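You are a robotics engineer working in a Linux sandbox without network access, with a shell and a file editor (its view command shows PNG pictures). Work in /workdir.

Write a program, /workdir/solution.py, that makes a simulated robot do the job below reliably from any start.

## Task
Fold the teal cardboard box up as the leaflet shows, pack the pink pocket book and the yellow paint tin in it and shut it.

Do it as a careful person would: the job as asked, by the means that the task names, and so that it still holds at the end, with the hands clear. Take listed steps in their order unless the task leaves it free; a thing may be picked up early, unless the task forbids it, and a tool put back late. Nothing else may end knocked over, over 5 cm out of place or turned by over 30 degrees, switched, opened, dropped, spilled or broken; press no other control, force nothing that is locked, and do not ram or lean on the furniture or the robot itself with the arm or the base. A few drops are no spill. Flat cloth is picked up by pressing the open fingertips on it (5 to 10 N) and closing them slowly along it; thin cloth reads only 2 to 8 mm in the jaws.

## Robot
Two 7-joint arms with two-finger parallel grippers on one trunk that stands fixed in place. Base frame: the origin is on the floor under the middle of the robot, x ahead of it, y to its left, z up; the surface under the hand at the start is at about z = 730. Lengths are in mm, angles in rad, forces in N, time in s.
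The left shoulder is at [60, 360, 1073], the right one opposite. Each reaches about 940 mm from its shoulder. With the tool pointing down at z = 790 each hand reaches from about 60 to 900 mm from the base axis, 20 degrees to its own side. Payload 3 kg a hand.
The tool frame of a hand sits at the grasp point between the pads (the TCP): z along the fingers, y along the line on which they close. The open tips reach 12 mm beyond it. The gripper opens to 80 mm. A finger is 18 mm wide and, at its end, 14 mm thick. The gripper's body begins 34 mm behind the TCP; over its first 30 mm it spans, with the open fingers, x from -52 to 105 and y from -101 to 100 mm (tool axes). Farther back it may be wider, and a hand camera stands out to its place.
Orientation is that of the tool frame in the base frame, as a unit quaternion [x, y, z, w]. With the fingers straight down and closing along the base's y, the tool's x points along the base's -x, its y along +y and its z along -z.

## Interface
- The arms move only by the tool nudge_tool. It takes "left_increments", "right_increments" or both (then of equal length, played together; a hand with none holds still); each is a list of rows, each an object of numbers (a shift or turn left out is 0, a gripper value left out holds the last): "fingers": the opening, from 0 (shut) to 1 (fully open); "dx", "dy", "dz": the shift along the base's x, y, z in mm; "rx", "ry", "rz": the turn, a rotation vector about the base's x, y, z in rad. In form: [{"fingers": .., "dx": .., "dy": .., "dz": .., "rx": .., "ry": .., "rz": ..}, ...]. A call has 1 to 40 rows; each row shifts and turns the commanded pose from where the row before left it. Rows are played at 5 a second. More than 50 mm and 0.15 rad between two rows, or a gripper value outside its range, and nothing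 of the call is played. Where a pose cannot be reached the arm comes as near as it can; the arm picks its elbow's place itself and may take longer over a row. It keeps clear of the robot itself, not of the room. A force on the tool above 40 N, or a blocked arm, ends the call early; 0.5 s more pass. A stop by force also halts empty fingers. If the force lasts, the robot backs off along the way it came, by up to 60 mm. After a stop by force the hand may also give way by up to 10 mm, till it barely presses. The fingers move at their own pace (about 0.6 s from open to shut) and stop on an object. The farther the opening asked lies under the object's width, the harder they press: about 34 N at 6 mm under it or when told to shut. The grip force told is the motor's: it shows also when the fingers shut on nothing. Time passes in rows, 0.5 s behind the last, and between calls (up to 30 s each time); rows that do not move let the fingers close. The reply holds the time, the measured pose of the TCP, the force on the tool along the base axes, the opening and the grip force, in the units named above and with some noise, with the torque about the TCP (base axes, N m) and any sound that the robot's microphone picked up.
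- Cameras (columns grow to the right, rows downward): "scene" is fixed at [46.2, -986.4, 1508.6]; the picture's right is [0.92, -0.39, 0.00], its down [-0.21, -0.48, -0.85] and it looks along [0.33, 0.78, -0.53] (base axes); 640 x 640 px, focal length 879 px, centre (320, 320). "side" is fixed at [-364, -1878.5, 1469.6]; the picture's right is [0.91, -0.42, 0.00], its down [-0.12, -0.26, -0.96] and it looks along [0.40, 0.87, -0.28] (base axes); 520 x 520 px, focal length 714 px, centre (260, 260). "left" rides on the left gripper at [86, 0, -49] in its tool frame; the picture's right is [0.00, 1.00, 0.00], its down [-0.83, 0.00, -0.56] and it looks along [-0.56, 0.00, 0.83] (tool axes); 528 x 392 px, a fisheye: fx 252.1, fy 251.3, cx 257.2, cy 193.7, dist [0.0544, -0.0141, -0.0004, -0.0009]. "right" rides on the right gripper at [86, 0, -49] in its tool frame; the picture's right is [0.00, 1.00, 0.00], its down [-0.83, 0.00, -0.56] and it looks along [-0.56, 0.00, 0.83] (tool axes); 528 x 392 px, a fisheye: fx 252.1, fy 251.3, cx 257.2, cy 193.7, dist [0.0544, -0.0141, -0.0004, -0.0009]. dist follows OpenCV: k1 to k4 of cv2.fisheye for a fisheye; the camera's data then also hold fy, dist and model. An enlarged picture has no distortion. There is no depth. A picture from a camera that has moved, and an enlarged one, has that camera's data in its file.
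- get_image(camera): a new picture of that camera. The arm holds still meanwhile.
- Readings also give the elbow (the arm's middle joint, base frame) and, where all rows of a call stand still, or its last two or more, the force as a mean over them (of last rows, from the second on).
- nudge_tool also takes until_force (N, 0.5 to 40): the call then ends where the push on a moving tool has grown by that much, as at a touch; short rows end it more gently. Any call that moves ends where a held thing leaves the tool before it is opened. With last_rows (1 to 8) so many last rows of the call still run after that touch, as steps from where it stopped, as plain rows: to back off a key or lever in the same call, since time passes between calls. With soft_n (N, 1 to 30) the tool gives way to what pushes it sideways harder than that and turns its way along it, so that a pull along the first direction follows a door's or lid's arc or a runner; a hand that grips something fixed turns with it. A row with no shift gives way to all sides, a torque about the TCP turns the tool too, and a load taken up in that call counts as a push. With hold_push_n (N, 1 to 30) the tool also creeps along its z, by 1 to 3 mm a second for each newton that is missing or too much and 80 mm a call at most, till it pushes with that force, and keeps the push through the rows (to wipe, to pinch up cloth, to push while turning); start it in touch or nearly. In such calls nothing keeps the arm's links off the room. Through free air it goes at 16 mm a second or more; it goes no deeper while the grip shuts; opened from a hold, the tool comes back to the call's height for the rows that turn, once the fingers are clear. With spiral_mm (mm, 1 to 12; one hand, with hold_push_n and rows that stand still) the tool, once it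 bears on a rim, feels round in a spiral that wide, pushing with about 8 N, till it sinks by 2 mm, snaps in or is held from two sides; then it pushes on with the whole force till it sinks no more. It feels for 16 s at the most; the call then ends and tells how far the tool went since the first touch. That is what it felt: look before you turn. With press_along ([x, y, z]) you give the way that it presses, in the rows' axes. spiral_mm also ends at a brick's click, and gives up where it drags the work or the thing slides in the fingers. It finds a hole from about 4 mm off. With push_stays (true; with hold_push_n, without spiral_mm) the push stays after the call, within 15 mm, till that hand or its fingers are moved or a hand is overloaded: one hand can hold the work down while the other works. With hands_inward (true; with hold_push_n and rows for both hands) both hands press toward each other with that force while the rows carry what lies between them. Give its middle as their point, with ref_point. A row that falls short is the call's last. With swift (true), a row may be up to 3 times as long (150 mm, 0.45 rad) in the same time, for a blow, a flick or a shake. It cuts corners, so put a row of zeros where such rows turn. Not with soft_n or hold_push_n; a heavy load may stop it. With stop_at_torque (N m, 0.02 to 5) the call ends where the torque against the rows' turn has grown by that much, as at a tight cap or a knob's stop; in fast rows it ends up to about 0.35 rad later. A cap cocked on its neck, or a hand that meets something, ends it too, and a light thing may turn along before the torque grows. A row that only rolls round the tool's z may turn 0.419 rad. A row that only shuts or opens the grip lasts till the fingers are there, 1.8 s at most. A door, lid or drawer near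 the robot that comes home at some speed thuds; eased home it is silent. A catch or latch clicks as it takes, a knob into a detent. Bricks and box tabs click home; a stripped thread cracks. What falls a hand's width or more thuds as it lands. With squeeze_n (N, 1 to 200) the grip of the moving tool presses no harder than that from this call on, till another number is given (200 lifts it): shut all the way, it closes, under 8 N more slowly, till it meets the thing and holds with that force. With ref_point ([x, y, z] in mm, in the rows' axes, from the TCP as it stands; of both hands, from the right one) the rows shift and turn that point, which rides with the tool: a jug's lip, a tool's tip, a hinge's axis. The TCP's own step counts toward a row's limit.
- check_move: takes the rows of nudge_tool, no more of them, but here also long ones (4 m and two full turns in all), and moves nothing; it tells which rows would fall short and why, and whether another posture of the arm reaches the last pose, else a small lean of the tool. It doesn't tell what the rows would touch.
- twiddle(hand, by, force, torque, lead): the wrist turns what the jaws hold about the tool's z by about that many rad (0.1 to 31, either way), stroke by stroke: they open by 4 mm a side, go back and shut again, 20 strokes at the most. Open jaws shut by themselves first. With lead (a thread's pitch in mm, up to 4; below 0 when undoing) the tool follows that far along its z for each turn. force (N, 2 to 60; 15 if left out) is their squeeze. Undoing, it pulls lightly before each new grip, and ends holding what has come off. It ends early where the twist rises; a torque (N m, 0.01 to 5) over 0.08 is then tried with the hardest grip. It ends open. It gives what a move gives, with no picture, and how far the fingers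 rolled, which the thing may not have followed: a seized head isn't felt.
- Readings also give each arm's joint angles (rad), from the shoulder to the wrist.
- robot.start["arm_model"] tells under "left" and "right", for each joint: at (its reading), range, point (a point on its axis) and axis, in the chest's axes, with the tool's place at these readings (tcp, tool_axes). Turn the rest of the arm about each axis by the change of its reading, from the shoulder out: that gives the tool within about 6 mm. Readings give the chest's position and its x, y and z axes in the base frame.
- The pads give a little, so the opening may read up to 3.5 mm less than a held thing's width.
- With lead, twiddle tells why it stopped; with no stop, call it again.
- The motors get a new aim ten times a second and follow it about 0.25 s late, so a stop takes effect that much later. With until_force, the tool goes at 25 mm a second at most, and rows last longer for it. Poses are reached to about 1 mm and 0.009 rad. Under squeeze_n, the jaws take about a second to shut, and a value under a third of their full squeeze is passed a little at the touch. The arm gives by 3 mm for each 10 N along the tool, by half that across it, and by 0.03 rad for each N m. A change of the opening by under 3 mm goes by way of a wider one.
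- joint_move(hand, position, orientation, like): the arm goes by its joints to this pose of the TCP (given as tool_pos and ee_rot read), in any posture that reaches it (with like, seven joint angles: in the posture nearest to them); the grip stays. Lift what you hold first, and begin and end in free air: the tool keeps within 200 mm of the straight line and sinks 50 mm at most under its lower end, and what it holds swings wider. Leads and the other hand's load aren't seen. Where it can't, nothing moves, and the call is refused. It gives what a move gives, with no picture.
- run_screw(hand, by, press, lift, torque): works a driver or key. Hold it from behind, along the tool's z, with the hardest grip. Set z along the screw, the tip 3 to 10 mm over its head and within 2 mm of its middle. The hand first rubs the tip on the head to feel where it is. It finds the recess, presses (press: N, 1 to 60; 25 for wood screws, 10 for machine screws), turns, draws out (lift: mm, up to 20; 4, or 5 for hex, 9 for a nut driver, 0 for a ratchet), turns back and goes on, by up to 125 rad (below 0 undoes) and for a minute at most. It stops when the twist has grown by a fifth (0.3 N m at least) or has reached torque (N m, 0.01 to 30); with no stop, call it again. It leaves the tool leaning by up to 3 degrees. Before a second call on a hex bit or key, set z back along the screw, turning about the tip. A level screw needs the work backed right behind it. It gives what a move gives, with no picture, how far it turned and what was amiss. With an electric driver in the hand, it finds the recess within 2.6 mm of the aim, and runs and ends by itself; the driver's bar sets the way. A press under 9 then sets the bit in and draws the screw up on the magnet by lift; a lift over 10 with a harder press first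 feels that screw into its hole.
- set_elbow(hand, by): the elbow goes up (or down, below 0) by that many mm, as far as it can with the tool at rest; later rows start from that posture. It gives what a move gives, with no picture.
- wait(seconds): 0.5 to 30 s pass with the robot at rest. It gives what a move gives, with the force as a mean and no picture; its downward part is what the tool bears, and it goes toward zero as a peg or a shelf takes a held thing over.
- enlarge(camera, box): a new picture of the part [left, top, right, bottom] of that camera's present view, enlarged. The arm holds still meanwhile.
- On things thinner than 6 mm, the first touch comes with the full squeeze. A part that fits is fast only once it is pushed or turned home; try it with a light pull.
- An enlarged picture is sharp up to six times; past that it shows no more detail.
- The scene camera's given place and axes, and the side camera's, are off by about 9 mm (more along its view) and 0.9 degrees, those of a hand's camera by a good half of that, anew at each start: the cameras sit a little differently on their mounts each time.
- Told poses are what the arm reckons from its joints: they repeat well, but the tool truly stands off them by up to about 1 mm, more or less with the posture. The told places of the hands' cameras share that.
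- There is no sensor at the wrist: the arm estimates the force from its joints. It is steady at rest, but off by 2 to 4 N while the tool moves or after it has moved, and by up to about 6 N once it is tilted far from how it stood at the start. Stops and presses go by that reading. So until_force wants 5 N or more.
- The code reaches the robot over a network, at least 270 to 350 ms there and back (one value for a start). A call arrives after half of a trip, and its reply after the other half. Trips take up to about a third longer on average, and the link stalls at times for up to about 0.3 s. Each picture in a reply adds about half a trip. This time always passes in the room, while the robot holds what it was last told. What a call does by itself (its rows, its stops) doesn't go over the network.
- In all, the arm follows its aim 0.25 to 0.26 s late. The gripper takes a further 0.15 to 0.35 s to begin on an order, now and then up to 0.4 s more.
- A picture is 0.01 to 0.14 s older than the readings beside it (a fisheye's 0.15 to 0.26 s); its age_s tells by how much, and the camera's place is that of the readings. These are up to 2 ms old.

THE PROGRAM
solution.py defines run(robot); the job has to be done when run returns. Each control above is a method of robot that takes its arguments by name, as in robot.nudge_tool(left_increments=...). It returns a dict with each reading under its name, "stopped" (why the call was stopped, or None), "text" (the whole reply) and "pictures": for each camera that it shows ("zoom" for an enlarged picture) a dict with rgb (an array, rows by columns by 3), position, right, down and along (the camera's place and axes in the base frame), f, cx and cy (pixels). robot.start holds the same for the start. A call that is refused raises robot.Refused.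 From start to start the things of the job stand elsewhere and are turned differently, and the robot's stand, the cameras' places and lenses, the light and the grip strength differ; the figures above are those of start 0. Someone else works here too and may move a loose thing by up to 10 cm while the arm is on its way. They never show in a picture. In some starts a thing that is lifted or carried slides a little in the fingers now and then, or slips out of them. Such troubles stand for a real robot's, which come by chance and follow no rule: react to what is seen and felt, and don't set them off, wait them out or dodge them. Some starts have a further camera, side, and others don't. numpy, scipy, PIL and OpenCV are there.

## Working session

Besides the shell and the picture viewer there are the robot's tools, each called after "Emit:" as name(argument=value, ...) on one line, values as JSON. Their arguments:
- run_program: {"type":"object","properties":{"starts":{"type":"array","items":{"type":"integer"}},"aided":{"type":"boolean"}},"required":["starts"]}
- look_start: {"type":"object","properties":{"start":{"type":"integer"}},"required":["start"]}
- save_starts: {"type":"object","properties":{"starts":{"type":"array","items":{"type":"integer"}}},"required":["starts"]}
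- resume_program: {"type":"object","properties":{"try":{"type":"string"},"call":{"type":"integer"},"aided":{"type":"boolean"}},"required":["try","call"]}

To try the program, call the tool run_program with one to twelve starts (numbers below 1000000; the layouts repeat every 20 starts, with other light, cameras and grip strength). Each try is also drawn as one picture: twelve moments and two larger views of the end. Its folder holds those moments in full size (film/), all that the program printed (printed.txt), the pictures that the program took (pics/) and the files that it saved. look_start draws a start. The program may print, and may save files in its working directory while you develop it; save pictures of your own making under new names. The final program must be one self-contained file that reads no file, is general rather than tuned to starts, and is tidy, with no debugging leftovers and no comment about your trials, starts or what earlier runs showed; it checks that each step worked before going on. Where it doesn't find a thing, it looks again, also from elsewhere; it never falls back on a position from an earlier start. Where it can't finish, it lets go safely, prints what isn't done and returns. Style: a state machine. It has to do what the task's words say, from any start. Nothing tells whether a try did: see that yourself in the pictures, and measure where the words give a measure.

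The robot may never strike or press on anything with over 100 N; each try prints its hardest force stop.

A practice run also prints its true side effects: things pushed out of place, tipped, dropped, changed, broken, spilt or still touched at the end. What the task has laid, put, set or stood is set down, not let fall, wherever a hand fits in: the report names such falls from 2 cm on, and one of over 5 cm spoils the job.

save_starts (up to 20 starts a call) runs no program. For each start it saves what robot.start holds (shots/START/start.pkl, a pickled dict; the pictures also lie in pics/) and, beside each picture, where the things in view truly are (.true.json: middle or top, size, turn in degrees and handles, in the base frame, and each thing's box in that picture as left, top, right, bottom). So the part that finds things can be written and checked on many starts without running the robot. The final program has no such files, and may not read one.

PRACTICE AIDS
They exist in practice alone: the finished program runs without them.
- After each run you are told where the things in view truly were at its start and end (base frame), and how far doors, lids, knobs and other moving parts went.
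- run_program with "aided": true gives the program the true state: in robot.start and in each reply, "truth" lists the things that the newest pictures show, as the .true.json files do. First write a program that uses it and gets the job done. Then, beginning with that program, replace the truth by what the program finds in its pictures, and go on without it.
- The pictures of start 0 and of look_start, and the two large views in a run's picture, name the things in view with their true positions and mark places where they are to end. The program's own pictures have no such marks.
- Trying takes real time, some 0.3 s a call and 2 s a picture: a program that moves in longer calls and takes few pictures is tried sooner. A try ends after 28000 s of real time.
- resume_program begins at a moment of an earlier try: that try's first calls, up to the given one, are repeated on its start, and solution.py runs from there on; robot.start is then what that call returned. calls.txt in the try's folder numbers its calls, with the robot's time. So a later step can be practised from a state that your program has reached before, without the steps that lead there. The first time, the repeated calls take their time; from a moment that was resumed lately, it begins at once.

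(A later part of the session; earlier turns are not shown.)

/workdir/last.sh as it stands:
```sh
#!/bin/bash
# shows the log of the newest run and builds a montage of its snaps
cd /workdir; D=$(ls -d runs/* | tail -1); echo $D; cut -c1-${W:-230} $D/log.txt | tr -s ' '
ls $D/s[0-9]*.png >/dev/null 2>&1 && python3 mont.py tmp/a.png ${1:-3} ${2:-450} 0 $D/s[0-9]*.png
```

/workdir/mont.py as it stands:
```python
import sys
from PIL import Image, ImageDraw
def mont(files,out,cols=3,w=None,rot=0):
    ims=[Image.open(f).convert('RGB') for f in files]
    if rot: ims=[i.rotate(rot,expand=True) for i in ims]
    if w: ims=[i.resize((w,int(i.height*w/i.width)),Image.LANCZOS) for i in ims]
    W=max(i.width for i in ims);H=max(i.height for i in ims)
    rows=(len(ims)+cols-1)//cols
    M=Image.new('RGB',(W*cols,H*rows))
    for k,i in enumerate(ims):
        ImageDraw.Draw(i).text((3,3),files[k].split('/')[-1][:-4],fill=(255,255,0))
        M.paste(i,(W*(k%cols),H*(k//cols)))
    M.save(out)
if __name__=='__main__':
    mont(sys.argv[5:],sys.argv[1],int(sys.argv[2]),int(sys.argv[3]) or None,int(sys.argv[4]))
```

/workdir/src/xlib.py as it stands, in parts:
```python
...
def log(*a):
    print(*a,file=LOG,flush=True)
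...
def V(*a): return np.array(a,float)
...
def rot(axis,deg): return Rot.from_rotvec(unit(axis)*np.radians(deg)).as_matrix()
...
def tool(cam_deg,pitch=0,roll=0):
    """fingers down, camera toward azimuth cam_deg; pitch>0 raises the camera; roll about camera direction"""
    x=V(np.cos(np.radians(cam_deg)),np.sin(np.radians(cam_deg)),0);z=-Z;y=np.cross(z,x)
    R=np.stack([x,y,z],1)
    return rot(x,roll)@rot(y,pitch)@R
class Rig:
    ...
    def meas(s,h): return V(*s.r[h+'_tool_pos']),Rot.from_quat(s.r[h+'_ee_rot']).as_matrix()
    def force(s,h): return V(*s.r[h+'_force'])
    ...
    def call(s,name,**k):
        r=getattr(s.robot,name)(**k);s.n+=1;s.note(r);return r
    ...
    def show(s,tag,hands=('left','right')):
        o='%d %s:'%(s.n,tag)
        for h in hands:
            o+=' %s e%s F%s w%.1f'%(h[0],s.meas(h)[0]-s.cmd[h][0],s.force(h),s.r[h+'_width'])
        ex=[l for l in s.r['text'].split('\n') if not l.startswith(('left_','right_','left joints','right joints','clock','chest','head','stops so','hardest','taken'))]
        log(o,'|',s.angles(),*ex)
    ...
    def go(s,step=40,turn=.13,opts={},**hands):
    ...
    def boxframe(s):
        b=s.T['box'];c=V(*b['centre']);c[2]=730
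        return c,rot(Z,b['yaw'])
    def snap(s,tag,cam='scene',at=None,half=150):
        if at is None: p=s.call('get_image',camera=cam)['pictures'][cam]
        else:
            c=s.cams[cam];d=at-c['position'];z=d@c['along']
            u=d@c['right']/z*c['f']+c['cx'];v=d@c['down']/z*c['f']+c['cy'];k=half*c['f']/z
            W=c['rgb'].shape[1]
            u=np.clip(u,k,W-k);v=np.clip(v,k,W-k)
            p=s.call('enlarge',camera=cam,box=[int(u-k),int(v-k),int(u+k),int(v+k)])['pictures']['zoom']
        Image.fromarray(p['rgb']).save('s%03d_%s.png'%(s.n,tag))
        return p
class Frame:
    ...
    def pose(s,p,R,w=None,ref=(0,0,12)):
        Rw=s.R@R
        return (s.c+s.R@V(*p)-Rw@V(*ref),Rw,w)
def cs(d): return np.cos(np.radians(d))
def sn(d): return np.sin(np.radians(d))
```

View /workdir/tmp/a.png

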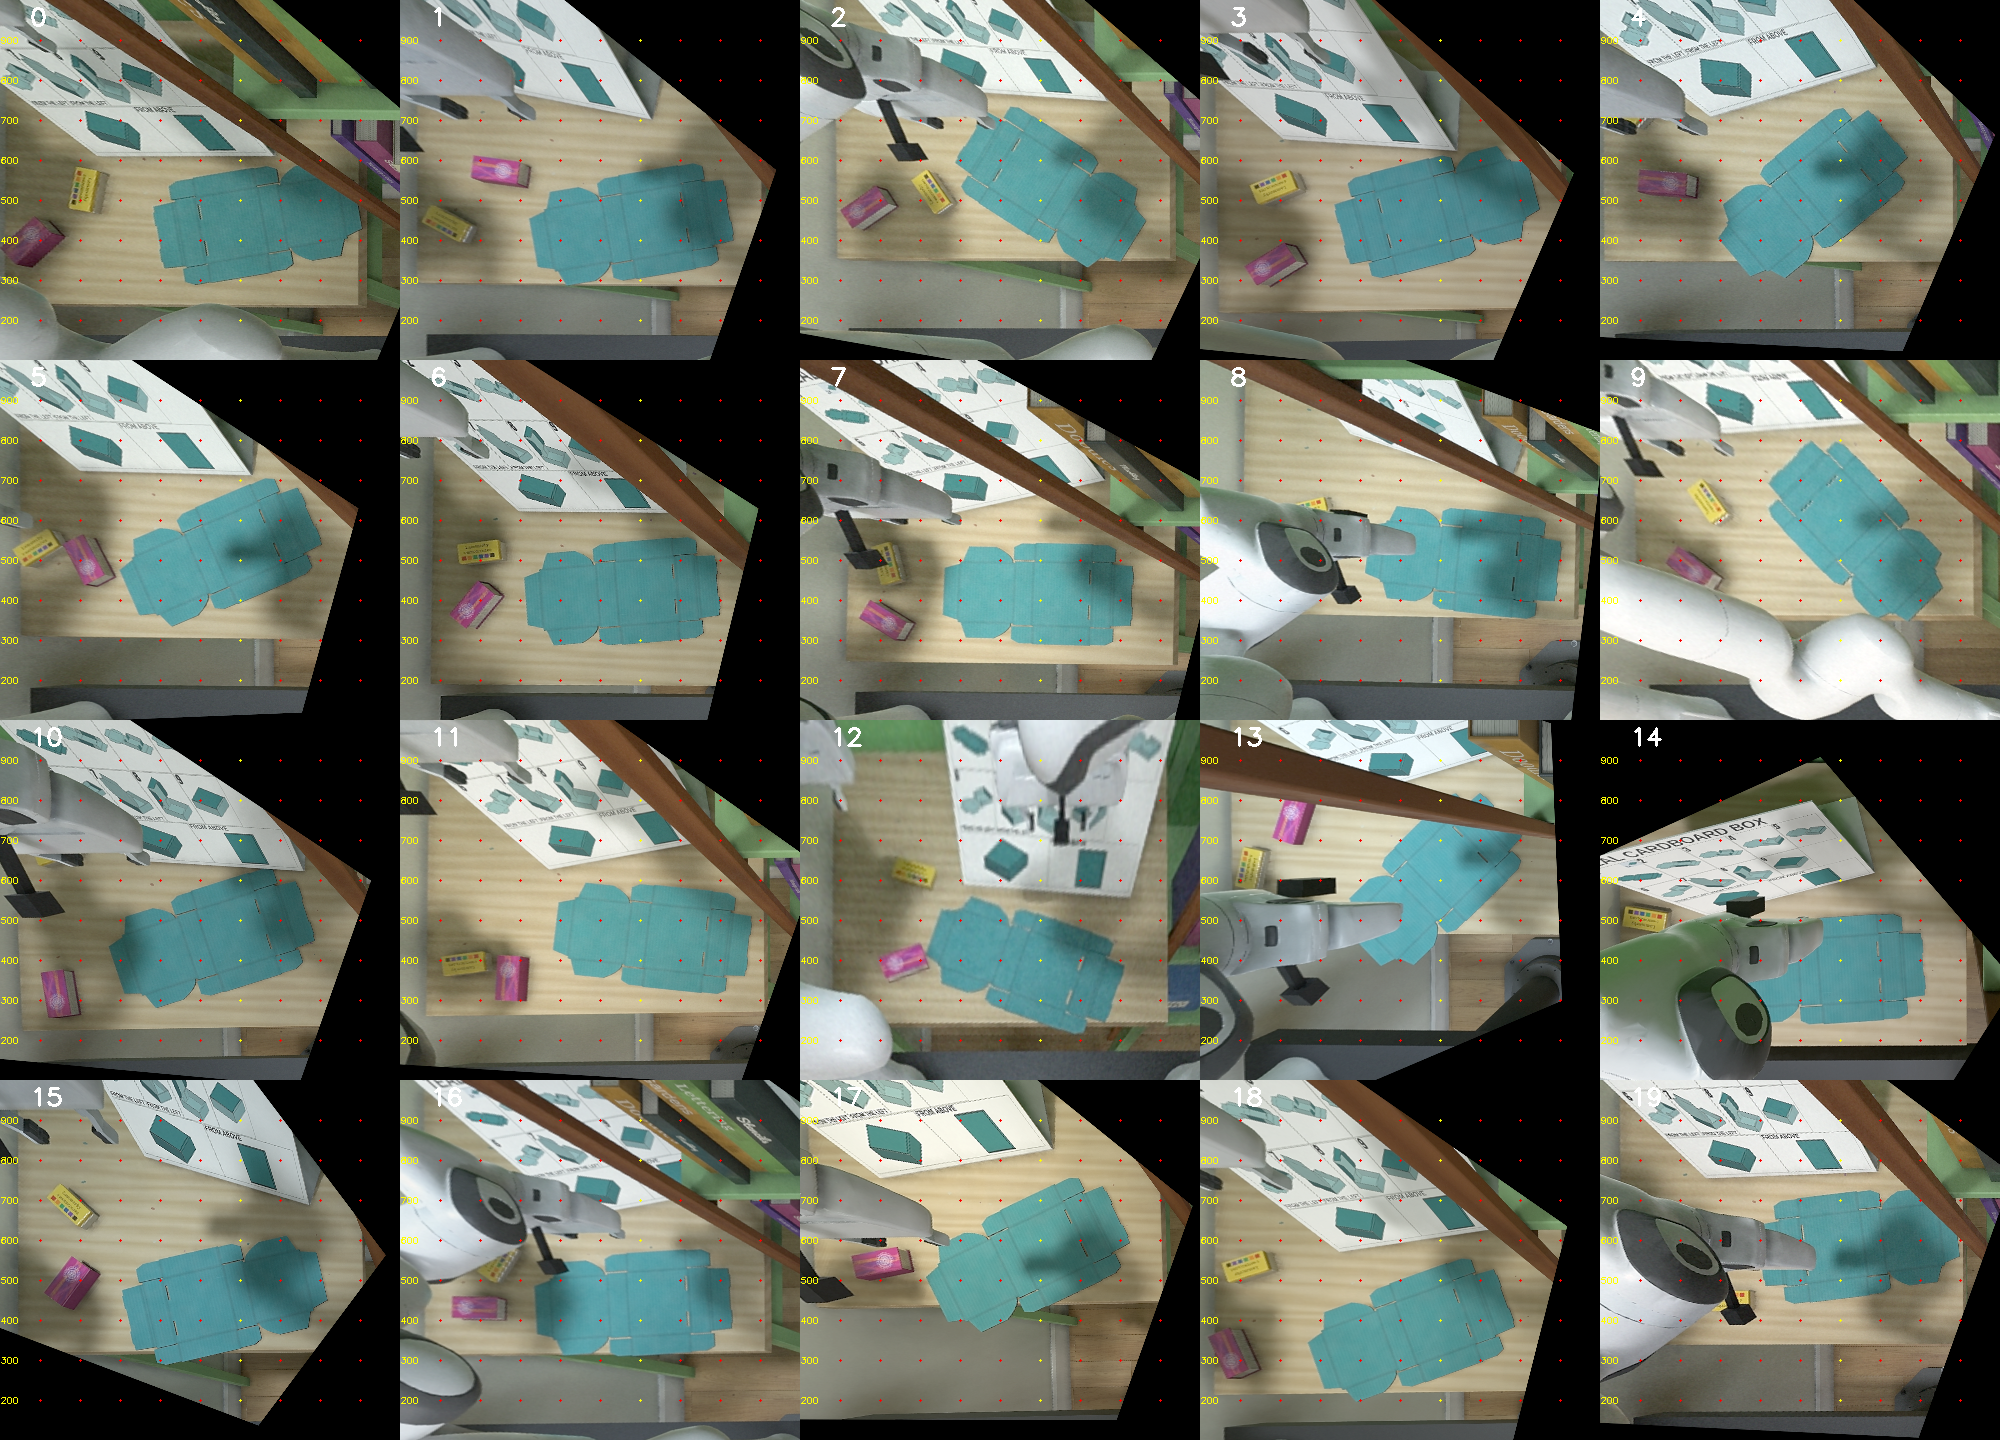

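```bash
cd /workdir && cat > src/e2.py <<'E'
def run(robot):
    g=Rig(robot);g.cams=robot.start['pictures']
    H=('right',)
    W0=Frame(V(420,0,730),np.eye(3))
    B=Frame(*g.boxframe())
    g.go(right=B.pose((0,0,60),tool(180),0))
    def sup(R,w):
        pts=[(x,s*(w/2+y),z) for x in(-8,8) for s in(-1,1) for y,z in((0,12.5),(11,11))]
        return min(pts,key=lambda p:(R@V(*p))[2])
    for w,pi,ro in[(0,0,0),(0,0,3),(0,0,6),(0,0,10),(0,0,15),(0,0,20),(0,-20,0),(0,-10,0),(0,10,0),(0,20,0),(0,30,0),(80,0,0),(80,0,1),(80,0,3),(80,0,10),(80,0,20),(80,0,30)]:
        R=tool(180,pi,-ro);ref=sup(R,w)
        x=-50
        g.go(right=[B.pose((x,0,20),R,w,ref)]*3+[B.pose((x,0,6),R,w,ref),B.pose((x,0,3),R,w,ref),B.pose((x,0,0),R,w,ref)])
        p,Rm=g.meas('right');n=Rm.T@(-Z)
        log(w,pi,ro,'n',n.round(3).tolist(),'h %.2f'%(p[2]-733-abs(n[1])*g.r['right_width']/2),g.force('right')[2],g.r['stopped'] or '')
        g.go(right=B.pose((x,0,20),R,w,ref))
    g.go(right=[B.pose((0,0,30),tool(180),0),B.pose((145,0,30),tool(180),0),B.pose((145,0,4),tool(180),0),B.pose((145,0,0),tool(180),0),B.pose((145,0,-2.5),tool(180),0)])
    log('table',g.meas('right')[0][2]-730,g.force('right'))
    g.go(right=[B.pose((145,0,30),tool(180),0),B.pose((0,0,60),tool(180),0)])
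    RR=tool(-90,0);s=-1;W=70;zp=-2
    B=Frame(*g.boxframe())
    def P(x,z,phi,w,cmdw):
        ref=(0,s*(w/2+11),11 if phi>8 else 12.5-11*np.tan(np.radians(phi)))
        return B.pose((-s*x,0,z),rot(Y,-s*phi)@RR,cmdw,ref)
    x0=-129.5+W+11
    g.go(right=[P(x0,80,-1.5,W+6,W+6),P(x0,8,-1.5,W+6,W+6)])
    g.go(right=P(x0,2.5,-1.5,W+6,W+6),step=3);g.show('press',H)
    g.go(right=[P(x0,2.5,-1.5,W+3,0),P(x0,zp,-1.5,W,0)]+[P(x0,zp,-1.5,W,0)]*4,opts=dict(squeeze_n=9));g.show('pinch',H)
    def Q(phi):
        D=x0+81.5;w=D*cs(phi)+np.sqrt(48**2-(D*sn(phi))**2)-11
        return P(x0,zp,phi,w,None)
    for phis in((1,4,8),(12,16),(20,24),(28,32)):
        g.go(right=[Q(p) for p in phis]);g.show('phi%d'%phis[-1],H)
        log('    T',g.r['right_torque'],g.r['right_finger_force'],g.r['right_joint angles'])
    g.snap('rolled',cam='right')
    w=g.r['right_width']
    g.go(right=[P(x0,6,32,w,w+8),P(x0,10,32,w+8,w+8),P(x0,15,32,80,80),P(x0,60,20,80,80),P(x0,80,0,80,80)]);g.show('up',H)
    log('    T',g.r['right_torque'])
    g.snap('end');g.show('up',H)
E
cat src/xlib.py src/e2.py > solution.py
```

```text
(no output)
```

Emit:
run_program(starts=[16], aided=true)

```text
start 16: the program ran to its end; ended at 81 s after 47 calls; force stops 0; side effects: none; picture: runs/010_start16/film.png
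truly, at the start (base frame, mm): teal cardboard box middle [464.0, -48.0, 731.0], turned 3.0 degrees; pink pocket book middle [451.0, 388.0, 740.0], turned 88.0 degrees; teal cardboard box inside top [464.0, -47.0, 733.0], turned 3.0 degrees; yellow paint tin middle [569.0, 335.0, 739.0], turned -33.0 degrees; teal cardboard box right front ear middle [574.0, -145.0, 731.0], turned to -0.0 degrees (shut 90.0, open 0.0); teal cardboard box front wall middle [469.0, -149.0, 731.0], turned to -0.0 degrees (shut 90.0, open 0.0); teal cardboard box wall top middle [470.0, -176.0, 731.0], turned to -0.0 degrees (shut 90.0, open 0.0); teal cardboard box inner wall middle [472.0, -203.0, 731.0], turned to 0.0 degrees (shut 90.0, open 0.0); teal cardboard box right side middle [569.0, -43.0, 731.0], turned to -0.0 degrees (shut 90.0, open 0.0); teal cardboard box left front ear middle [364.0, -156.0, 731.0], turned to -0.0 degrees (shut 90.0, open 0.0); teal cardboard box left side middle [358.0, -54.0, 731.0], turned to -0.0 degrees (shut 90.0, open 0.0); teal cardboard box right back ear middle [564.0, 57.0, 731.0], turned to 0.0 degrees (shut 90.0, open 0.0); teal cardboard box back wall middle [459.0, 52.0, 731.0], turned to -0.0 degrees (shut 90.0, open 0.0); teal cardboard box lid flap middle [449.0, 239.0, 731.0], turned to 0.0 degrees (shut 90.0, open 0.0); box leaflet middle [810.0, -33.0, 863.0], turned -80.0 degrees; teal cardboard box lid middle [454.0, 148.0, 731.0], turned to 0.0 degrees (shut 90.0, open 0.0)
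truly, at the end (base frame, mm): teal cardboard box middle [453.0, -49.0, 731.0], turned 2.0 degrees; pink pocket book middle [451.0, 388.0, 740.0], turned 88.0 degrees; teal cardboard box inside top [453.0, -48.0, 733.0], turned 2.0 degrees; yellow paint tin middle [569.0, 335.0, 739.0], turned -33.0 degrees; teal cardboard box left side middle [347.0, -53.0, 734.0], turned to 5.1 degrees (shut 90.0, open 0.0); teal cardboard box left back ear middle [344.0, 47.0, 734.0], turned to 0.2 degrees (shut 90.0, open 0.0); teal cardboard box left front ear middle [351.0, -155.0, 734.0], turned to 0.0 degrees (shut 90.0, open 0.0); teal cardboard box front wall middle [456.0, -150.0, 732.0], turned to 0.0 degrees (shut 90.0, open 0.0); teal cardboard box back wall middle [449.0, 51.0, 732.0], turned to 0.0 degrees (shut 90.0, open 0.0); teal cardboard box wall top middle [457.0, -177.0, 732.0], turned to -0.0 degrees (shut 90.0, open 0.0); teal cardboard box inner wall middle [458.0, -204.0, 732.0], turned to -0.0 degrees (shut 90.0, open 0.0); teal cardboard box right side middle [558.0, -46.0, 732.0], turned to 0.1 degrees (shut 90.0, open 0.0); teal cardboard box left lid wing middle [350.0, 147.0, 732.0], turned to 0.0 degrees (shut 90.0, open 0.0); teal cardboard box lid middle [446.0, 147.0, 732.0], turned to -0.0 degrees (shut 90.0, open 0.0); teal cardboard box right back ear middle [555.0, 55.0, 732.0], turned to 0.2 degrees (shut 90.0, open 0.0); teal cardboard box right front ear middle [562.0, -148.0, 732.0], turned to 0.1 degrees (shut 90.0, open 0.0)
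truly, parts that move: teal cardboard box right front ear turns from 90 (shut) to 0 (open) degrees: -0 at the start, -0 to 0.1 on the way, 0.1 at the end; teal cardboard box front wall turns from 90 (shut) to 0 (open) degrees: -0 at the start, -0 to -0 on the way, 0 at the end; teal cardboard box wall top turns from 90 (shut) to 0 (open) degrees: -0 at the start, -0 to -0 on the way, -0 at the end; teal cardboard box inner wall turns from 90 (shut) to 0 (open) degrees: 0 at the start, 0 to 0 on the way, -0 at the end; teal cardboard box right side turns from 90 (shut) to 0 (open) degrees: -0 at the start, -0 to 0.1 on the way, 0.1 at the end; teal cardboard box left front ear turns from 90 (shut) to 0 (open) degrees: -0 at the start, -0 to -0 on the way, 0 at the end; teal cardboard box left side turns from 90 (shut) to 0 (open) degrees: -0 at the start, -0 to 13.1 on the way, 5.1 at the end; teal cardboard box right back ear turns from 90 (shut) to 0 (open) degrees: 0 at the start, 0 to 0.2 on the way, 0.2 at the end
```

```bash
W=300 /workdir/last.sh 4 400
```

```text
runs/010_start16
0 0 0 n [0.0, -0.004, 1.0] h 12.30 9.9 
0 0 3 n [-0.001, -0.048, 0.999] h 12.30 8.1 
0 0 6 n [0.001, -0.104, 0.995] h 12.60 12.3 
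0 0 10 n [0.0, -0.167, 0.986] h 13.40 12.6 
0 0 15 n [0.001, -0.254, 0.967] h 14.10 12.2 
0 0 20 n [-0.0, -0.341, 0.94] h 14.90 12.7 
0 -20 0 n [0.345, -0.003, 0.939] h 14.30 8.2 
0 -10 0 n [0.173, -0.001, 0.985] h 13.50 7.0 
0 10 0 n [-0.171, -0.003, 0.985] h 13.40 10.3 
0 20 0 n [-0.341, 0.001, 0.94] h 14.30 9.9 
0 30 0 n [-0.5, 0.001, 0.866] h 14.70 9.6 
80 0 0 n [-0.002, -0.0, 1.0] h 12.10 9.4 
80 0 1 n [0.0, -0.012, 1.0] h 11.92 9.6 
80 0 3 n [0.001, -0.042, 0.999] h 12.43 7.9 
80 0 10 n [-0.002, -0.162, 0.987] h 13.36 9.1 
80 0 20 n [0.001, -0.329, 0.944] h 15.23 11.4 
80 0 30 n [-0.002, -0.488, 0.873] h 16.39 14.9 
table 12.299999999999955 [-0.9 0.2 6.1]
39 press: r e[-0.7 0.6 0.3] F[0.9 0.8 1. ] w76.1 | box [463 -48 731] y3 t0 
40 pinch: r e[-0.2 1.2 3.8] F[-3.1 -1.2 12.7] w67.7 | box [464 -48 731] y3 t0 
41 phi8: r e[0.2 1.1 4.1] F[-6.5 -0.7 12.8] w66.7 | box [464 -48 731] y3 t0 ls=13
 T [-0.02, -0.88, -0.03] 8.9 [0.497, 0.461, 0.225, 2.492, -0.105, 0.291, -0.819]
42 phi16: r e[2.3 1.1 2.9] F[ 2.9 0.6 10.4] w45.8 | box [458 -49 731] y2 t0 ls=5
 T [0.07, -0.46, 0.16] 0.5 [0.358, 0.487, 0.337, 2.407, -0.003, 0.485, -0.944]
43 phi24: r e[-0.4 -0.2 -1.3] F[-2.1 0.4 0.7] w22.1 | box [449 -50 731] y2 t0 ls=5
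 T [0.19, -0.36, 0.06] 0.1 [0.283, 0.538, 0.384, 2.311, 0.063, 0.675, -1.026]
44 phi32: r e[ 0. -0.1 -0.2] F[-2.3 0.4 1.3] w0.0 | box [449 -50 731] y2 t0 ls=5
 T [0.13, -0.43, -0.02] 12.5 [0.243, 0.592, 0.4, 2.203, 0.096, 0.862, -1.068]
46 up: r e[-0.5 0.3 0. ] F[0.5 0.9 0.4] w79.9 | box [453 -49 731] y2 t0 ls=5
 T [0.12, -0.04, 0.06]
47 up: r e[-0.5 0.3 0. ] F[0.5 0.9 0.4] w79.9 | box [453 -49 731] y2 t0 ls=5
```

```bash
cd /workdir && cat > src/e2.py <<'E'
def run(robot):
    g=Rig(robot)
    H=('right',)
    RR=tool(-90,0);s=-1;W=70;zp=-2
    B=Frame(V(464,-48,730),rot(Z,3))
    def P(x,z,phi,w,cmdw):
        ref=(0,s*(w/2+13.2),11.3 if phi>4 else 12.2-13.2*np.tan(np.radians(phi)))
        return B.pose((-s*x,0,z),rot(Y,-s*phi)@RR,cmdw,ref)
    x0=-129.5+W+13.2
    def rep(t):
        p,R=g.meas('right');w=g.r['right_width']
        g.show(t+' pad %s inner %s ls %.1f'%(B.R.T@(p+R@V(0,w/2,12.2)-B.c),B.R.T@(p+R@V(0,-w/2-13.2,11.3)-B.c),g.T['left side']['now']),H)
    def zoom(t):
        r=g.call('enlarge',camera='right',box=[300,230,400,330])
        Image.fromarray((255*(r['pictures']['zoom']['rgb']/255)**.5).astype('u1')).save('s%03d_%s.png'%(g.n,t))
    g.go(right=[P(x0,2.5,-1.5,W+3,0),P(x0,zp,-1.5,W,0)]+[P(x0,zp,-1.5,W,0)]*4,opts=dict(squeeze_n=6));rep('pinch');zoom('p')
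    def Q(phi):
        D=x0+81.5;w=D*cs(phi)+np.sqrt(48**2-(D*sn(phi))**2)-13.2
        return P(x0,zp,phi,w,None)
    for phi in(0,2,4,6,8,10,12,14,18,22,26):
        g.go(right=Q(phi));rep('phi%d'%phi);zoom('%d'%phi)
        if g.r['right_width']<50:break
E
cat src/xlib.py src/e2.py > solution.py
```

```text
(no output)
```

Emit:
resume_program(try="010_start16", call=39, aided=true)

```text
start 16: the program ran to its end; ended at 82 s after 14 calls; force stops 0; side effects: bx is still touched; picture: runs/011_start16/film.png
truly, at the start (base frame, mm): teal cardboard box middle [464.0, -48.0, 731.0], turned 3.0 degrees; pink pocket book middle [451.0, 388.0, 740.0], turned 88.0 degrees; teal cardboard box inside top [464.0, -47.0, 733.0], turned 3.0 degrees; yellow paint tin middle [569.0, 335.0, 739.0], turned -33.0 degrees; teal cardboard box right front ear middle [574.0, -145.0, 731.0], turned to -0.0 degrees (shut 90.0, open 0.0); teal cardboard box front wall middle [469.0, -149.0, 731.0], turned to -0.0 degrees (shut 90.0, open 0.0); teal cardboard box wall top middle [470.0, -176.0, 731.0], turned to -0.0 degrees (shut 90.0, open 0.0); teal cardboard box inner wall middle [472.0, -203.0, 731.0], turned to 0.0 degrees (shut 90.0, open 0.0); teal cardboard box right side middle [569.0, -43.0, 731.0], turned to -0.0 degrees (shut 90.0, open 0.0); teal cardboard box left front ear middle [364.0, -156.0, 731.0], turned to -0.0 degrees (shut 90.0, open 0.0); teal cardboard box left side middle [358.0, -54.0, 731.0], turned to -0.0 degrees (shut 90.0, open 0.0); teal cardboard box right back ear middle [564.0, 57.0, 731.0], turned to 0.0 degrees (shut 90.0, open 0.0); teal cardboard box back wall middle [459.0, 52.0, 731.0], turned to -0.0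 degrees (shut 90.0, open 0.0); teal cardboard box lid flap middle [449.0, 239.0, 731.0], turned to 0.0 degrees (shut 90.0, open 0.0); box leaflet middle [810.0, -33.0, 863.0], turned -80.0 degrees; teal cardboard box lid middle [454.0, 148.0, 731.0], turned to 0.0 degrees (shut 90.0, open 0.0)
truly, at the end (base frame, mm): teal cardboard box middle [446.0, -51.0, 731.0], turned 1.0 degrees; pink pocket book middle [451.0, 388.0, 740.0], turned 88.0 degrees; teal cardboard box inside top [446.0, -49.0, 733.0], turned 1.0 degrees; yellow paint tin middle [569.0, 335.0, 739.0], turned -33.0 degrees; teal cardboard box left side middle [340.0, -53.0, 732.0], turned to 0.1 degrees (shut 90.0, open 0.0); teal cardboard box left back ear middle [338.0, 47.0, 732.0], turned to 0.1 degrees (shut 90.0, open 0.0); teal cardboard box left front ear middle [343.0, -155.0, 732.0], turned to 0.0 degrees (shut 90.0, open 0.0); teal cardboard box front wall middle [448.0, -151.0, 732.0], turned to 0.0 degrees (shut 90.0, open 0.0); teal cardboard box back wall middle [443.0, 50.0, 732.0], turned to 0.0 degrees (shut 90.0, open 0.0); teal cardboard box wall top middle [449.0, -179.0, 732.0], turned to 0.0 degrees (shut 90.0, open 0.0); teal cardboard box inner wall middle [449.0, -206.0, 732.0], turned to -0.0 degrees (shut 90.0, open 0.0); teal cardboard box right side middle [551.0, -48.0, 732.0], turned to 0.1 degrees (shut 90.0, open 0.0); teal cardboard box left lid wing middle [346.0, 146.0, 732.0], turned to 0.0 degrees (shut 90.0, open 0.0); teal cardboard box right back ear middle [549.0, 52.0, 732.0], turned to 0.1 degrees (shut 90.0, open 0.0); teal cardboard box right front ear middle [554.0, -151.0, 732.0], turned to 0.0 degrees (shut 90.0, open 0.0); teal cardboard box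 lid middle [441.0, 146.0, 732.0], turned to -0.0 degrees (shut 90.0, open 0.0)
truly, parts that move: teal cardboard box right front ear turns from 90 (shut) to 0 (open) degrees: -0 at the start, -0 to -0 on the way, 0 at the end; teal cardboard box front wall turns from 90 (shut) to 0 (open) degrees: -0 at the start, -0 to -0 on the way, 0 at the end; teal cardboard box wall top turns from 90 (shut) to 0 (open) degrees: -0 at the start, -0 to -0 on the way, 0 at the end; teal cardboard box inner wall turns from 90 (shut) to 0 (open) degrees: 0 at the start, 0 to 0 on the way, -0 at the end; teal cardboard box right side turns from 90 (shut) to 0 (open) degrees: -0 at the start, -0 to 0.1 on the way, 0.1 at the end; teal cardboard box left front ear turns from 90 (shut) to 0 (open) degrees: -0 at the start, -0 to -0 on the way, 0 at the end; teal cardboard box left side turns from 90 (shut) to 0 (open) degrees: -0 at the start, -0 to 10.5 on the way, 0.1 at the end; teal cardboard box right back ear turns from 90 (shut) to 0 (open) degrees: 0 at the start, 0 to 0.1 on the way, 0.1 at the end
```

```bash
W=300 /workdir/last.sh 4 350
```

```text
runs/011_start16
1 pinch pad [-128.9 0.1 0.1] inner [-45.7 0.2 4.1] ls 0.1: r e[0.5 0.2 4.3] F[-3.2 -1.3 12. ] w70.1 | box [465 -48 731] y3 t0 
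3 phi0 pad [-128.3 0.3 1.6] inner [-45.3 0.4 3.8] ls 1.8: r e[0.9 0.2 4.1] F[-3.8 -0.3 13.3] w69.8 | box [465 -48 731] y3 t0 ls=2
5 phi2 pad [-128.1 0.3 3.9] inner [-45.3 0.3 3.6] ls 4.5: r e[0.9 0.2 4.2] F[-1.5 -0.7 12.3] w69.6 | box [465 -48 731] y3 t0 ls=4
7 phi4 pad [-127.9 0.2 6.4] inner [-45.1 0.3 3.2] ls 7.3: r e[1. 0.3 4.3] F[-3.3 -0.9 12.3] w69.6 | box [465 -48 731] y3 t0 ls=7
9 phi6 pad [-127.5 0.2 9. ] inner [-45.1 0.2 2.9] ls 10.5: r e[1. 0.2 3.9] F[-4.1 -1.4 10.9] w69.4 | box [465 -48 731] y3 t0 ls=10
11 phi8 pad [-118.3 0.6 11. ] inner [-49.8 0.4 3.4] ls 0.1: r e[2.9 0.6 3.8] F[ 1.7 -0.2 9.4] w55.7 | box [461 -48 731] y3 t0 
13 phi10 pad [-106.7 0.2 10.2] inner [-62.2 -0. 3.7] ls 0.1: r e[2.3 0.2 2.2] F[0.7 1. 9.1] w31.7 | box [450 -50 731] y2 t0 
```

View /workdir/tmp/a.png

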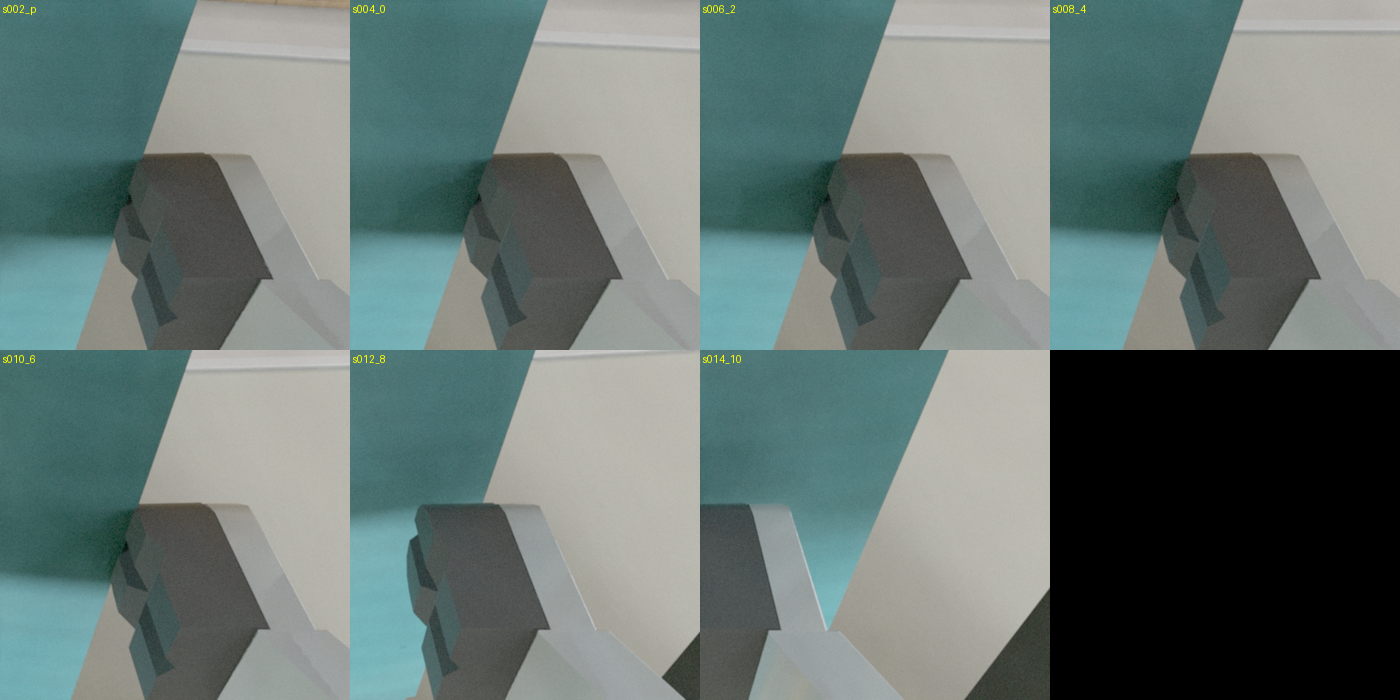

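```bash
cd /workdir && cat > src/e2.py <<'E'
def run(robot):
    g=Rig(robot)
    H=('right',)
    B=Frame(*g.boxframe())
    RL=tool(90,-15);RR=rot(Y,3)@tool(-90,0);ref=(0,40,12.2)
    def rep(t):
        p,R=g.meas('right');w=g.r['right_width']
        log(g.n,t,'pad %s ls %.1f'%(B.R.T@(p+R@V(0,w/2,12.2)-B.c),g.T['left side']['now']),'F',g.force('right'),'FL',g.force('left'),g.T['box']['centre'],g.r['stopped'] or '','short' in g.r['text'] or '')
    y=-55
    g.go(right=B.pose((-138,y,30),RR,80,ref));rep('r over')
    g.go(left=B.pose((20,65,150),RL,0),right=B.pose((-138,y,.6),RR,80,ref));rep('over')
    g.go(left=[B.pose((20,65,15),RL,0),B.pose((20,65,6),RL,0),B.pose((20,65,2),RL,0),B.pose((20,65,-2),RL,0)]);rep('hold')
    for x in(-131,-129,-127.5,-126):
        g.go(right=B.pose((x,y,.6),RR,80,ref));rep('x')
    a0=5
    def arc(a,r): return B.pose((-81.5-r*cs(a),y,.6+48*(sn(a)-sn(a0))),RR,80,ref)
    for a in(8,11,14,17,20,24,28,32,38,44,50,60):
        g.go(right=arc(a,44.6));rep('a%d'%a)
    for x,z in((-140,38),(-140,3),(-120,8),(-100,25),(-86,38),(-83,40),(-125,40),(-125,20),(-83,40),(-70,40),(-60,38),(-115,40),(-60,38),(-50,28),(-110,40),(-50,28),(-42,14),(-60,40),(-110,40)):
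        g.go(right=B.pose((x,y,z),RR,80,ref),step=10);rep('p')
    for k in(3,30):
        g.call('wait',seconds=k);rep('wait')
E
cat src/xlib.py src/e2.py > solution.py
```

```text
(no output)
```

Emit:
resume_program(try="010_start16", call=47, aided=true)

```text
start 16: the program ran to its end; ended at 170 s after 40 calls; force stops 2, the hardest at 40 N; side effects: bx is still touched; picture: runs/012_start16/film.png
truly, at the start (base frame, mm): teal cardboard box middle [464.0, -48.0, 731.0], turned 3.0 degrees; pink pocket book middle [451.0, 388.0, 740.0], turned 88.0 degrees; teal cardboard box inside top [464.0, -47.0, 733.0], turned 3.0 degrees; yellow paint tin middle [569.0, 335.0, 739.0], turned -33.0 degrees; teal cardboard box right front ear middle [574.0, -145.0, 731.0], turned to -0.0 degrees (shut 90.0, open 0.0); teal cardboard box front wall middle [469.0, -149.0, 731.0], turned to -0.0 degrees (shut 90.0, open 0.0); teal cardboard box wall top middle [470.0, -176.0, 731.0], turned to -0.0 degrees (shut 90.0, open 0.0); teal cardboard box inner wall middle [472.0, -203.0, 731.0], turned to 0.0 degrees (shut 90.0, open 0.0); teal cardboard box right side middle [569.0, -43.0, 731.0], turned to -0.0 degrees (shut 90.0, open 0.0); teal cardboard box left front ear middle [364.0, -156.0, 731.0], turned to -0.0 degrees (shut 90.0, open 0.0); teal cardboard box left side middle [358.0, -54.0, 731.0], turned to -0.0 degrees (shut 90.0, open 0.0); teal cardboard box right back ear middle [564.0, 57.0, 731.0], turned to 0.0 degrees (shut 90.0, open 0.0); teal cardboard box back wall middle [459.0, 52.0, 731.0], turned to -0.0 degrees (shut 90.0, open 0.0); teal cardboard box lid flap middle [449.0, 239.0, 731.0], turned to 0.0 degrees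 (shut 90.0, open 0.0); box leaflet middle [810.0, -33.0, 863.0], turned -80.0 degrees; teal cardboard box lid middle [454.0, 148.0, 731.0], turned to 0.0 degrees (shut 90.0, open 0.0)
truly, at the end (base frame, mm): teal cardboard box middle [461.0, -50.0, 731.0], turned 4.0 degrees; pink pocket book middle [451.0, 388.0, 740.0], turned 88.0 degrees; teal cardboard box inside top [461.0, -48.0, 733.0], turned 4.0 degrees; yellow paint tin middle [569.0, 335.0, 739.0], turned -33.0 degrees; teal cardboard box back wall middle [454.0, 51.0, 731.0], turned to 0.0 degrees (shut 90.0, open 0.0); teal cardboard box left front ear middle [362.0, -159.0, 734.0], turned to 0.0 degrees (shut 90.0, open 0.0); teal cardboard box left side middle [356.0, -56.0, 734.0], turned to 5.2 degrees (shut 90.0, open 0.0); teal cardboard box right back ear middle [560.0, 57.0, 732.0], turned to 0.2 degrees (shut 90.0, open 0.0); teal cardboard box front wall middle [467.0, -150.0, 732.0], turned to 0.2 degrees (shut 90.0, open 0.0); teal cardboard box right side middle [566.0, -43.0, 732.0], turned to 0.1 degrees (shut 90.0, open 0.0); teal cardboard box wall top middle [469.0, -178.0, 732.0], turned to -0.0 degrees (shut 90.0, open 0.0); teal cardboard box left back ear middle [349.0, 44.0, 734.0], turned to 0.2 degrees (shut 90.0, open 0.0); teal cardboard box lid middle [448.0, 146.0, 731.0], turned to -0.0 degrees (shut 90.0, open 0.0); teal cardboard box inner wall middle [471.0, -204.0, 732.0], turned to -0.0 degrees (shut 90.0, open 0.0); teal cardboard box right lid wing middle [543.0, 155.0, 731.0], turned to 0.0 degrees (shut 90.0, open 0.0); teal cardboard box left lid wing middle [353.0, 143.0, 732.0], turned to 0.0 degrees (shut 90.0, open 0.0)
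truly, parts that move: teal cardboard box right front ear turns from 90 (shut) to 0 (open) degrees: -0 at the start, -0 to 0.1 on the way, 0.1 at the end; teal cardboard box front wall turns from 90 (shut) to 0 (open) degrees: -0 at the start, -0 to 0.3 on the way, 0.2 at the end; teal cardboard box wall top turns from 90 (shut) to 0 (open) degrees: -0 at the start, -0 to -0 on the way, -0 at the end; teal cardboard box inner wall turns from 90 (shut) to 0 (open) degrees: 0 at the start, 0 to 0 on the way, -0 at the end; teal cardboard box right side turns from 90 (shut) to 0 (open) degrees: -0 at the start, -0 to 0.2 on the way, 0.1 at the end; teal cardboard box left front ear turns from 90 (shut) to 0 (open) degrees: -0 at the start, -0 to -0 on the way, 0 at the end; teal cardboard box left side turns from 90 (shut) to 0 (open) degrees: -0 at the start, -0 to 13.1 on the way, 5.2 at the end; teal cardboard box right back ear turns from 90 (shut) to 0 (open) degrees: 0 at the start, 0 to 0.2 on the way, 0.2 at the end
```

```bash
W=300 /workdir/last.sh 4 350 | sed 's/\.0,/,/g'
```

```text
runs/012_start16
1 r over pad [-138.2 -55.5 30.5] ls 5.1 F [0. 1. 0.2] FL [-0.2 1.2 -0.4] [453, -49, 731.0] 
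2 over pad [-135.7 -55.6 7.6] ls 5.1 F [ 0.2 -0.4 4.3] FL [ 1.4 0.6 -0.1] [455, -50, 732.0] stopped in row 3 (right hand): the force on the tool passed its limit at 40 N (the readings are from after the stop); the commanded pose is now the measured one 
3 hold pad [-136.8 -55.1 7.6] ls 5.1 F [ 1.2 -0.1 2.2] FL [-3.2 4.9 17. ] [455, -50, 731.0] 
4 x pad [-132.5 -55.1 6. ] ls 5.1 F [-13. -4.9 19.2] FL [ 0.4 4.1 15.2] [456, -50, 731.0] 
5 x pad [-130.8 -54.8 5.6] ls 5.1 F [-15.8 -5.2 22. ] FL [ 2.8 3.8 15.3] [457, -50, 731.0] 
6 x pad [-129.3 -54.6 5.5] ls 5.1 F [-17.1 -4.8 21.7] FL [ 3.2 3.6 15.1] [458, -49, 731.0] 
7 x pad [-128.1 -54.4 5.8] ls 5.1 F [-16.1 -4.9 19.4] FL [ 4.4 5.5 14.9] [459, -49, 731.0] 
8 a8 pad [-128.3 -54.7 6.3] ls 5.1 F [-13.3 -3.1 15.3] FL [ 5. 5.5 14.9] [460, -49, 731.0] 
9 a11 pad [-126.9 -54.3 6.9] ls 5.1 F [-8.2 -2.3 7.8] FL [ 4.7 5.6 15.3] [460, -49, 731.0] 
10 a14 pad [-125.4 -54.4 7.8] ls 5.1 F [-1.9 0.6 3. ] FL [ 4. 5.8 16.1] [460, -49, 731.0] 
11 a17 pad [-124.6 -54.6 9.9] ls 5.1 F [-1.2 1.1 0.3] FL [ 4.1 5.5 15.6] [460, -49, 731.0] 
12 a20 pad [-123.6 -54.9 12. ] ls 5.1 F [-1.8 1.4 0.5] FL [ 4.4 5.4 15.4] [460, -49, 731.0] 
13 a24 pad [-122.8 -54.3 15.2] ls 5.1 F [0.3 0.5 1.5] FL [ 4.6 5.7 15.2] [460, -49, 731.0] 
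14 a28 pad [-122.1 -54.7 18.1] ls 5.1 F [-0.2 2.1 0. ] FL [ 4.8 5.4 15.1] [460, -49, 731.0] 
15 a32 pad [-119.6 -54.6 21.4] ls 5.1 F [-0.3 0.9 0. ] FL [ 4.5 5.6 15.1] [460, -49, 731.0] 
16 a38 pad [-116.8 -54.1 25. ] ls 5.1 F [0.3 1. 1.1] FL [ 4.1 5.6 15.7] [460, -49, 731.0] 
17 a44 pad [-113.6 -54.7 28.8] ls 5.1 F [-1. 0.5 1.2] FL [ 3.9 4.9 15.5] [460, -49, 731.0] 
18 a50 pad [-110.2 -54.8 32.5] ls 5.1 F [ 0.2 -0.3 -0.2] FL [ 4.1 4.7 15.5] [460, -49, 731.0] 
19 a60 pad [-104.3 -54.5 37.2] ls 5.1 F [-0.4 0. 0. ] FL [ 3.9 5.1 15.6] [460, -49, 731.0] 
20 p pad [-139.6 -54.9 37.9] ls 5.1 F [1.2 0.3 1.7] FL [ 3.8 4.5 15.7] [460, -49, 731.0] 
21 p pad [-139.1 -54.5 6.2] ls 5.1 F [-3.7 -3.2 15.4] FL [ 3.7 4.2 15.3] [460, -49, 731.0] 
22 p pad [-137.4 -54.5 6.6] ls 5.1 F [0.1 1.1 2. ] FL [1.2 1.8 0.8] [460, -50, 731.0] stopped in row 3 (right hand): the force on the tool passed its limit at 40 N (the readings are from after the stop); the commanded pose is now the measured one 
23 p pad [-99.9 -55.2 24.7] ls 5.1 F [-0.6 0.8 1.1] FL [-0.8 2.6 1.1] [461, -50, 731.0] 
24 p pad [-85.8 -55.9 37.9] ls 5.1 F [-0.2 1.1 0.8] FL [-0.1 1.4 -0.1] [461, -50, 731.0] 
25 p pad [-82.9 -55.6 39.5] ls 5.1 F [-0.7 -0.1 1.2] FL [-0.3 1.9 0.4] [461, -50, 731.0] 
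26 p pad [-124.7 -55.4 39.6] ls 5.1 F [0.4 0.9 1.1] FL [-0.4 1.6 -0.2] [461, -50, 731.0] 
27 p pad [-124.4 -55.9 19.6] ls 5.1 F [-0.9 1. 1.3] FL [-1.2 1.2 2.4] [461, -50, 731.0] 
28 p pad [-82.8 -55.6 39.9] ls 5.1 F [-0.6 -0.9 -0.1] FL [-0.3 2.4 1.3] [461, -50, 731.0] 
29 p pad [-70.3 -55.5 39.5] ls 5.1 F [0.2 0. 1.7] FL [-0.1 1.9 0.9] [461, -50, 731.0] 
30 p pad [-60.1 -55.4 37.6] ls 5.1 F [-1.9 0.8 1. ] FL [-0.7 3. 2.2] [461, -50, 731.0] 
31 p pad [-114.9 -56.3 39.7] ls 5.1 F [1.3 0.3 1.4] FL [0.5 2.3 0.7] [461, -50, 731.0] 
32 p pad [-60. -55.9 37.6] ls 5.1 F [ 0. -0.5 0.7] FL [-0.1 2.3 1.6] [461, -50, 731.0] 
33 p pad [-50.1 -55.3 27.9] ls 5.1 F [-0.4 -0.1 1.4] FL [0.6 1.4 1.4] [461, -50, 731.0] 
34 p pad [-110.7 -55.3 39.6] ls 5.1 F [1.8 0.3 1.8] FL [1.1 1.3 1.9] [461, -50, 731.0] 
35 p pad [-50.1 -55.7 27.9] ls 5.1 F [ 0.1 -0.8 0.8] FL [1.1 1.7 2.6] [461, -50, 731.0] 
36 p pad [-41.9 -56. 13.8] ls 5.1 F [-1.4 0. 1.1] FL [1.4 1.9 2.8] [461, -50, 731.0] 
37 p pad [-59.8 -56.4 39.1] ls 5.1 F [ 1. 0.3 -0.3] FL [2.3 1.6 1.2] [461, -50, 731.0] 
38 p pad [-109.7 -55.8 39.5] ls 5.1 F [0.8 0.2 0.8] FL [1.3 2.1 1.7] [461, -50, 731.0] 
39 wait pad [-109.6 -55.9 39.3] ls 5.1 F [ 0.5 -0.2 1.4] FL [1.2 2.1 1.7] [461, -50, 731.0] 
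40 wait pad [-109.6 -55.9 39.3] ls 5.2 F [-0.9 0.3 0.6] FL [0.3 1.9 1.9] [461, -50, 731.0] 
```

```bash
cd /workdir && sed -i 's/RR=rot(Y,3)@/RR=rot(Y,-3)@/' src/e2.py && python3 - <<'E'
s=open('src/e2.py').read()
s=s.replace("""'short' in g.r['text'] or '')
""","""'short' in g.r['text'] or '')
        if g.r['stopped']: raise SystemExit
""").replace(",'FL',g.force('left'),g.T['box']['centre']",",g.T['box']['centre'][0]")
open('src/e2.py','w').write(s)
E
cat src/xlib.py src/e2.py > solution.py
```

```text
(no output)
```

Emit:
resume_program(try="010_start16", call=47, aided=true)

```text
start 16: the program ran to its end; ended at 170 s after 40 calls; force stops 0; side effects: bx is still touched; picture: runs/013_start16/film.png
truly, at the start (base frame, mm): teal cardboard box middle [464.0, -48.0, 731.0], turned 3.0 degrees; pink pocket book middle [451.0, 388.0, 740.0], turned 88.0 degrees; teal cardboard box inside top [464.0, -47.0, 733.0], turned 3.0 degrees; yellow paint tin middle [569.0, 335.0, 739.0], turned -33.0 degrees; teal cardboard box right front ear middle [574.0, -145.0, 731.0], turned to -0.0 degrees (shut 90.0, open 0.0); teal cardboard box front wall middle [469.0, -149.0, 731.0], turned to -0.0 degrees (shut 90.0, open 0.0); teal cardboard box wall top middle [470.0, -176.0, 731.0], turned to -0.0 degrees (shut 90.0, open 0.0); teal cardboard box inner wall middle [472.0, -203.0, 731.0], turned to 0.0 degrees (shut 90.0, open 0.0); teal cardboard box right side middle [569.0, -43.0, 731.0], turned to -0.0 degrees (shut 90.0, open 0.0); teal cardboard box left front ear middle [364.0, -156.0, 731.0], turned to -0.0 degrees (shut 90.0, open 0.0); teal cardboard box left side middle [358.0, -54.0, 731.0], turned to -0.0 degrees (shut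 90.0, open 0.0); teal cardboard box right back ear middle [564.0, 57.0, 731.0], turned to 0.0 degrees (shut 90.0, open 0.0); teal cardboard box back wall middle [459.0, 52.0, 731.0], turned to -0.0 degrees (shut 90.0, open 0.0); teal cardboard box lid flap middle [449.0, 239.0, 731.0], turned to 0.0 degrees (shut 90.0, open 0.0); box leaflet middle [810.0, -33.0, 863.0], turned -80.0 degrees; teal cardboard box lid middle [454.0, 148.0, 731.0], turned to 0.0 degrees (shut 90.0, open 0.0)
truly, at the end (base frame, mm): teal cardboard box middle [463.0, -51.0, 731.0], turned 7.0 degrees; pink pocket book middle [451.0, 388.0, 740.0], turned 88.0 degrees; teal cardboard box inside top [463.0, -49.0, 733.0], turned 7.0 degrees; yellow paint tin middle [569.0, 335.0, 739.0], turned -33.0 degrees; teal cardboard box back wall middle [451.0, 49.0, 732.0], turned to 0.2 degrees (shut 90.0, open 0.0); teal cardboard box left side middle [362.0, -63.0, 744.0], turned to 32.6 degrees (shut 90.0, open 0.0); teal cardboard box left front ear middle [375.0, -165.0, 744.0], turned to -0.1 degrees (shut 90.0, open 0.0); teal cardboard box right back ear middle [556.0, 62.0, 732.0], turned to 1.4 degrees (shut 90.0, open 0.0); teal cardboard box right side middle [568.0, -38.0, 732.0], turned to 0.2 degrees (shut 90.0, open 0.0); teal cardboard box front wall middle [476.0, -151.0, 732.0], turned to 0.1 degrees (shut 90.0, open 0.0); teal cardboard box left back ear middle [350.0, 36.0, 745.0], turned to 1.0 degrees (shut 90.0, open 0.0); teal cardboard box wall top middle [479.0, -178.0, 732.0], turned to -0.1 degrees (shut 90.0, open 0.0); teal cardboard box lid middle [439.0, 144.0, 732.0], turned to -0.2 degrees (shut 90.0, open 0.0); teal cardboard box inner wall middle [483.0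, -205.0, 732.0], turned to -0.1 degrees (shut 90.0, open 0.0); teal cardboard box right lid wing middle [534.0, 159.0, 732.0], turned to 0.0 degrees (shut 90.0, open 0.0); teal cardboard box left lid wing middle [344.0, 135.0, 732.0], turned to 0.0 degrees (shut 90.0, open 0.0)
truly, parts that move: teal cardboard box right front ear turns from 90 (shut) to 0 (open) degrees: -0 at the start, -0 to 0.1 on the way, 0 at the end; teal cardboard box front wall turns from 90 (shut) to 0 (open) degrees: -0 at the start, -0 to 0.1 on the way, 0.1 at the end; teal cardboard box wall top turns from 90 (shut) to 0 (open) degrees: -0 at the start, -0.1 to -0 on the way, -0.1 at the end; teal cardboard box inner wall turns from 90 (shut) to 0 (open) degrees: 0 at the start, -0.1 to 0 on the way, -0.1 at the end; teal cardboard box right side turns from 90 (shut) to 0 (open) degrees: -0 at the start, -0 to 0.2 on the way, 0.2 at the end; teal cardboard box left front ear turns from 90 (shut) to 0 (open) degrees: -0 at the start, -0.1 to -0 on the way, -0.1 at the end; teal cardboard box left side turns from 90 (shut) to 0 (open) degrees: -0 at the start, -0 to 68.7 on the way, 32.6 at the end; teal cardboard box right back ear turns from 90 (shut) to 0 (open) degrees: 0 at the start, 0 to 5.9 on the way, 1.4 at the end
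```

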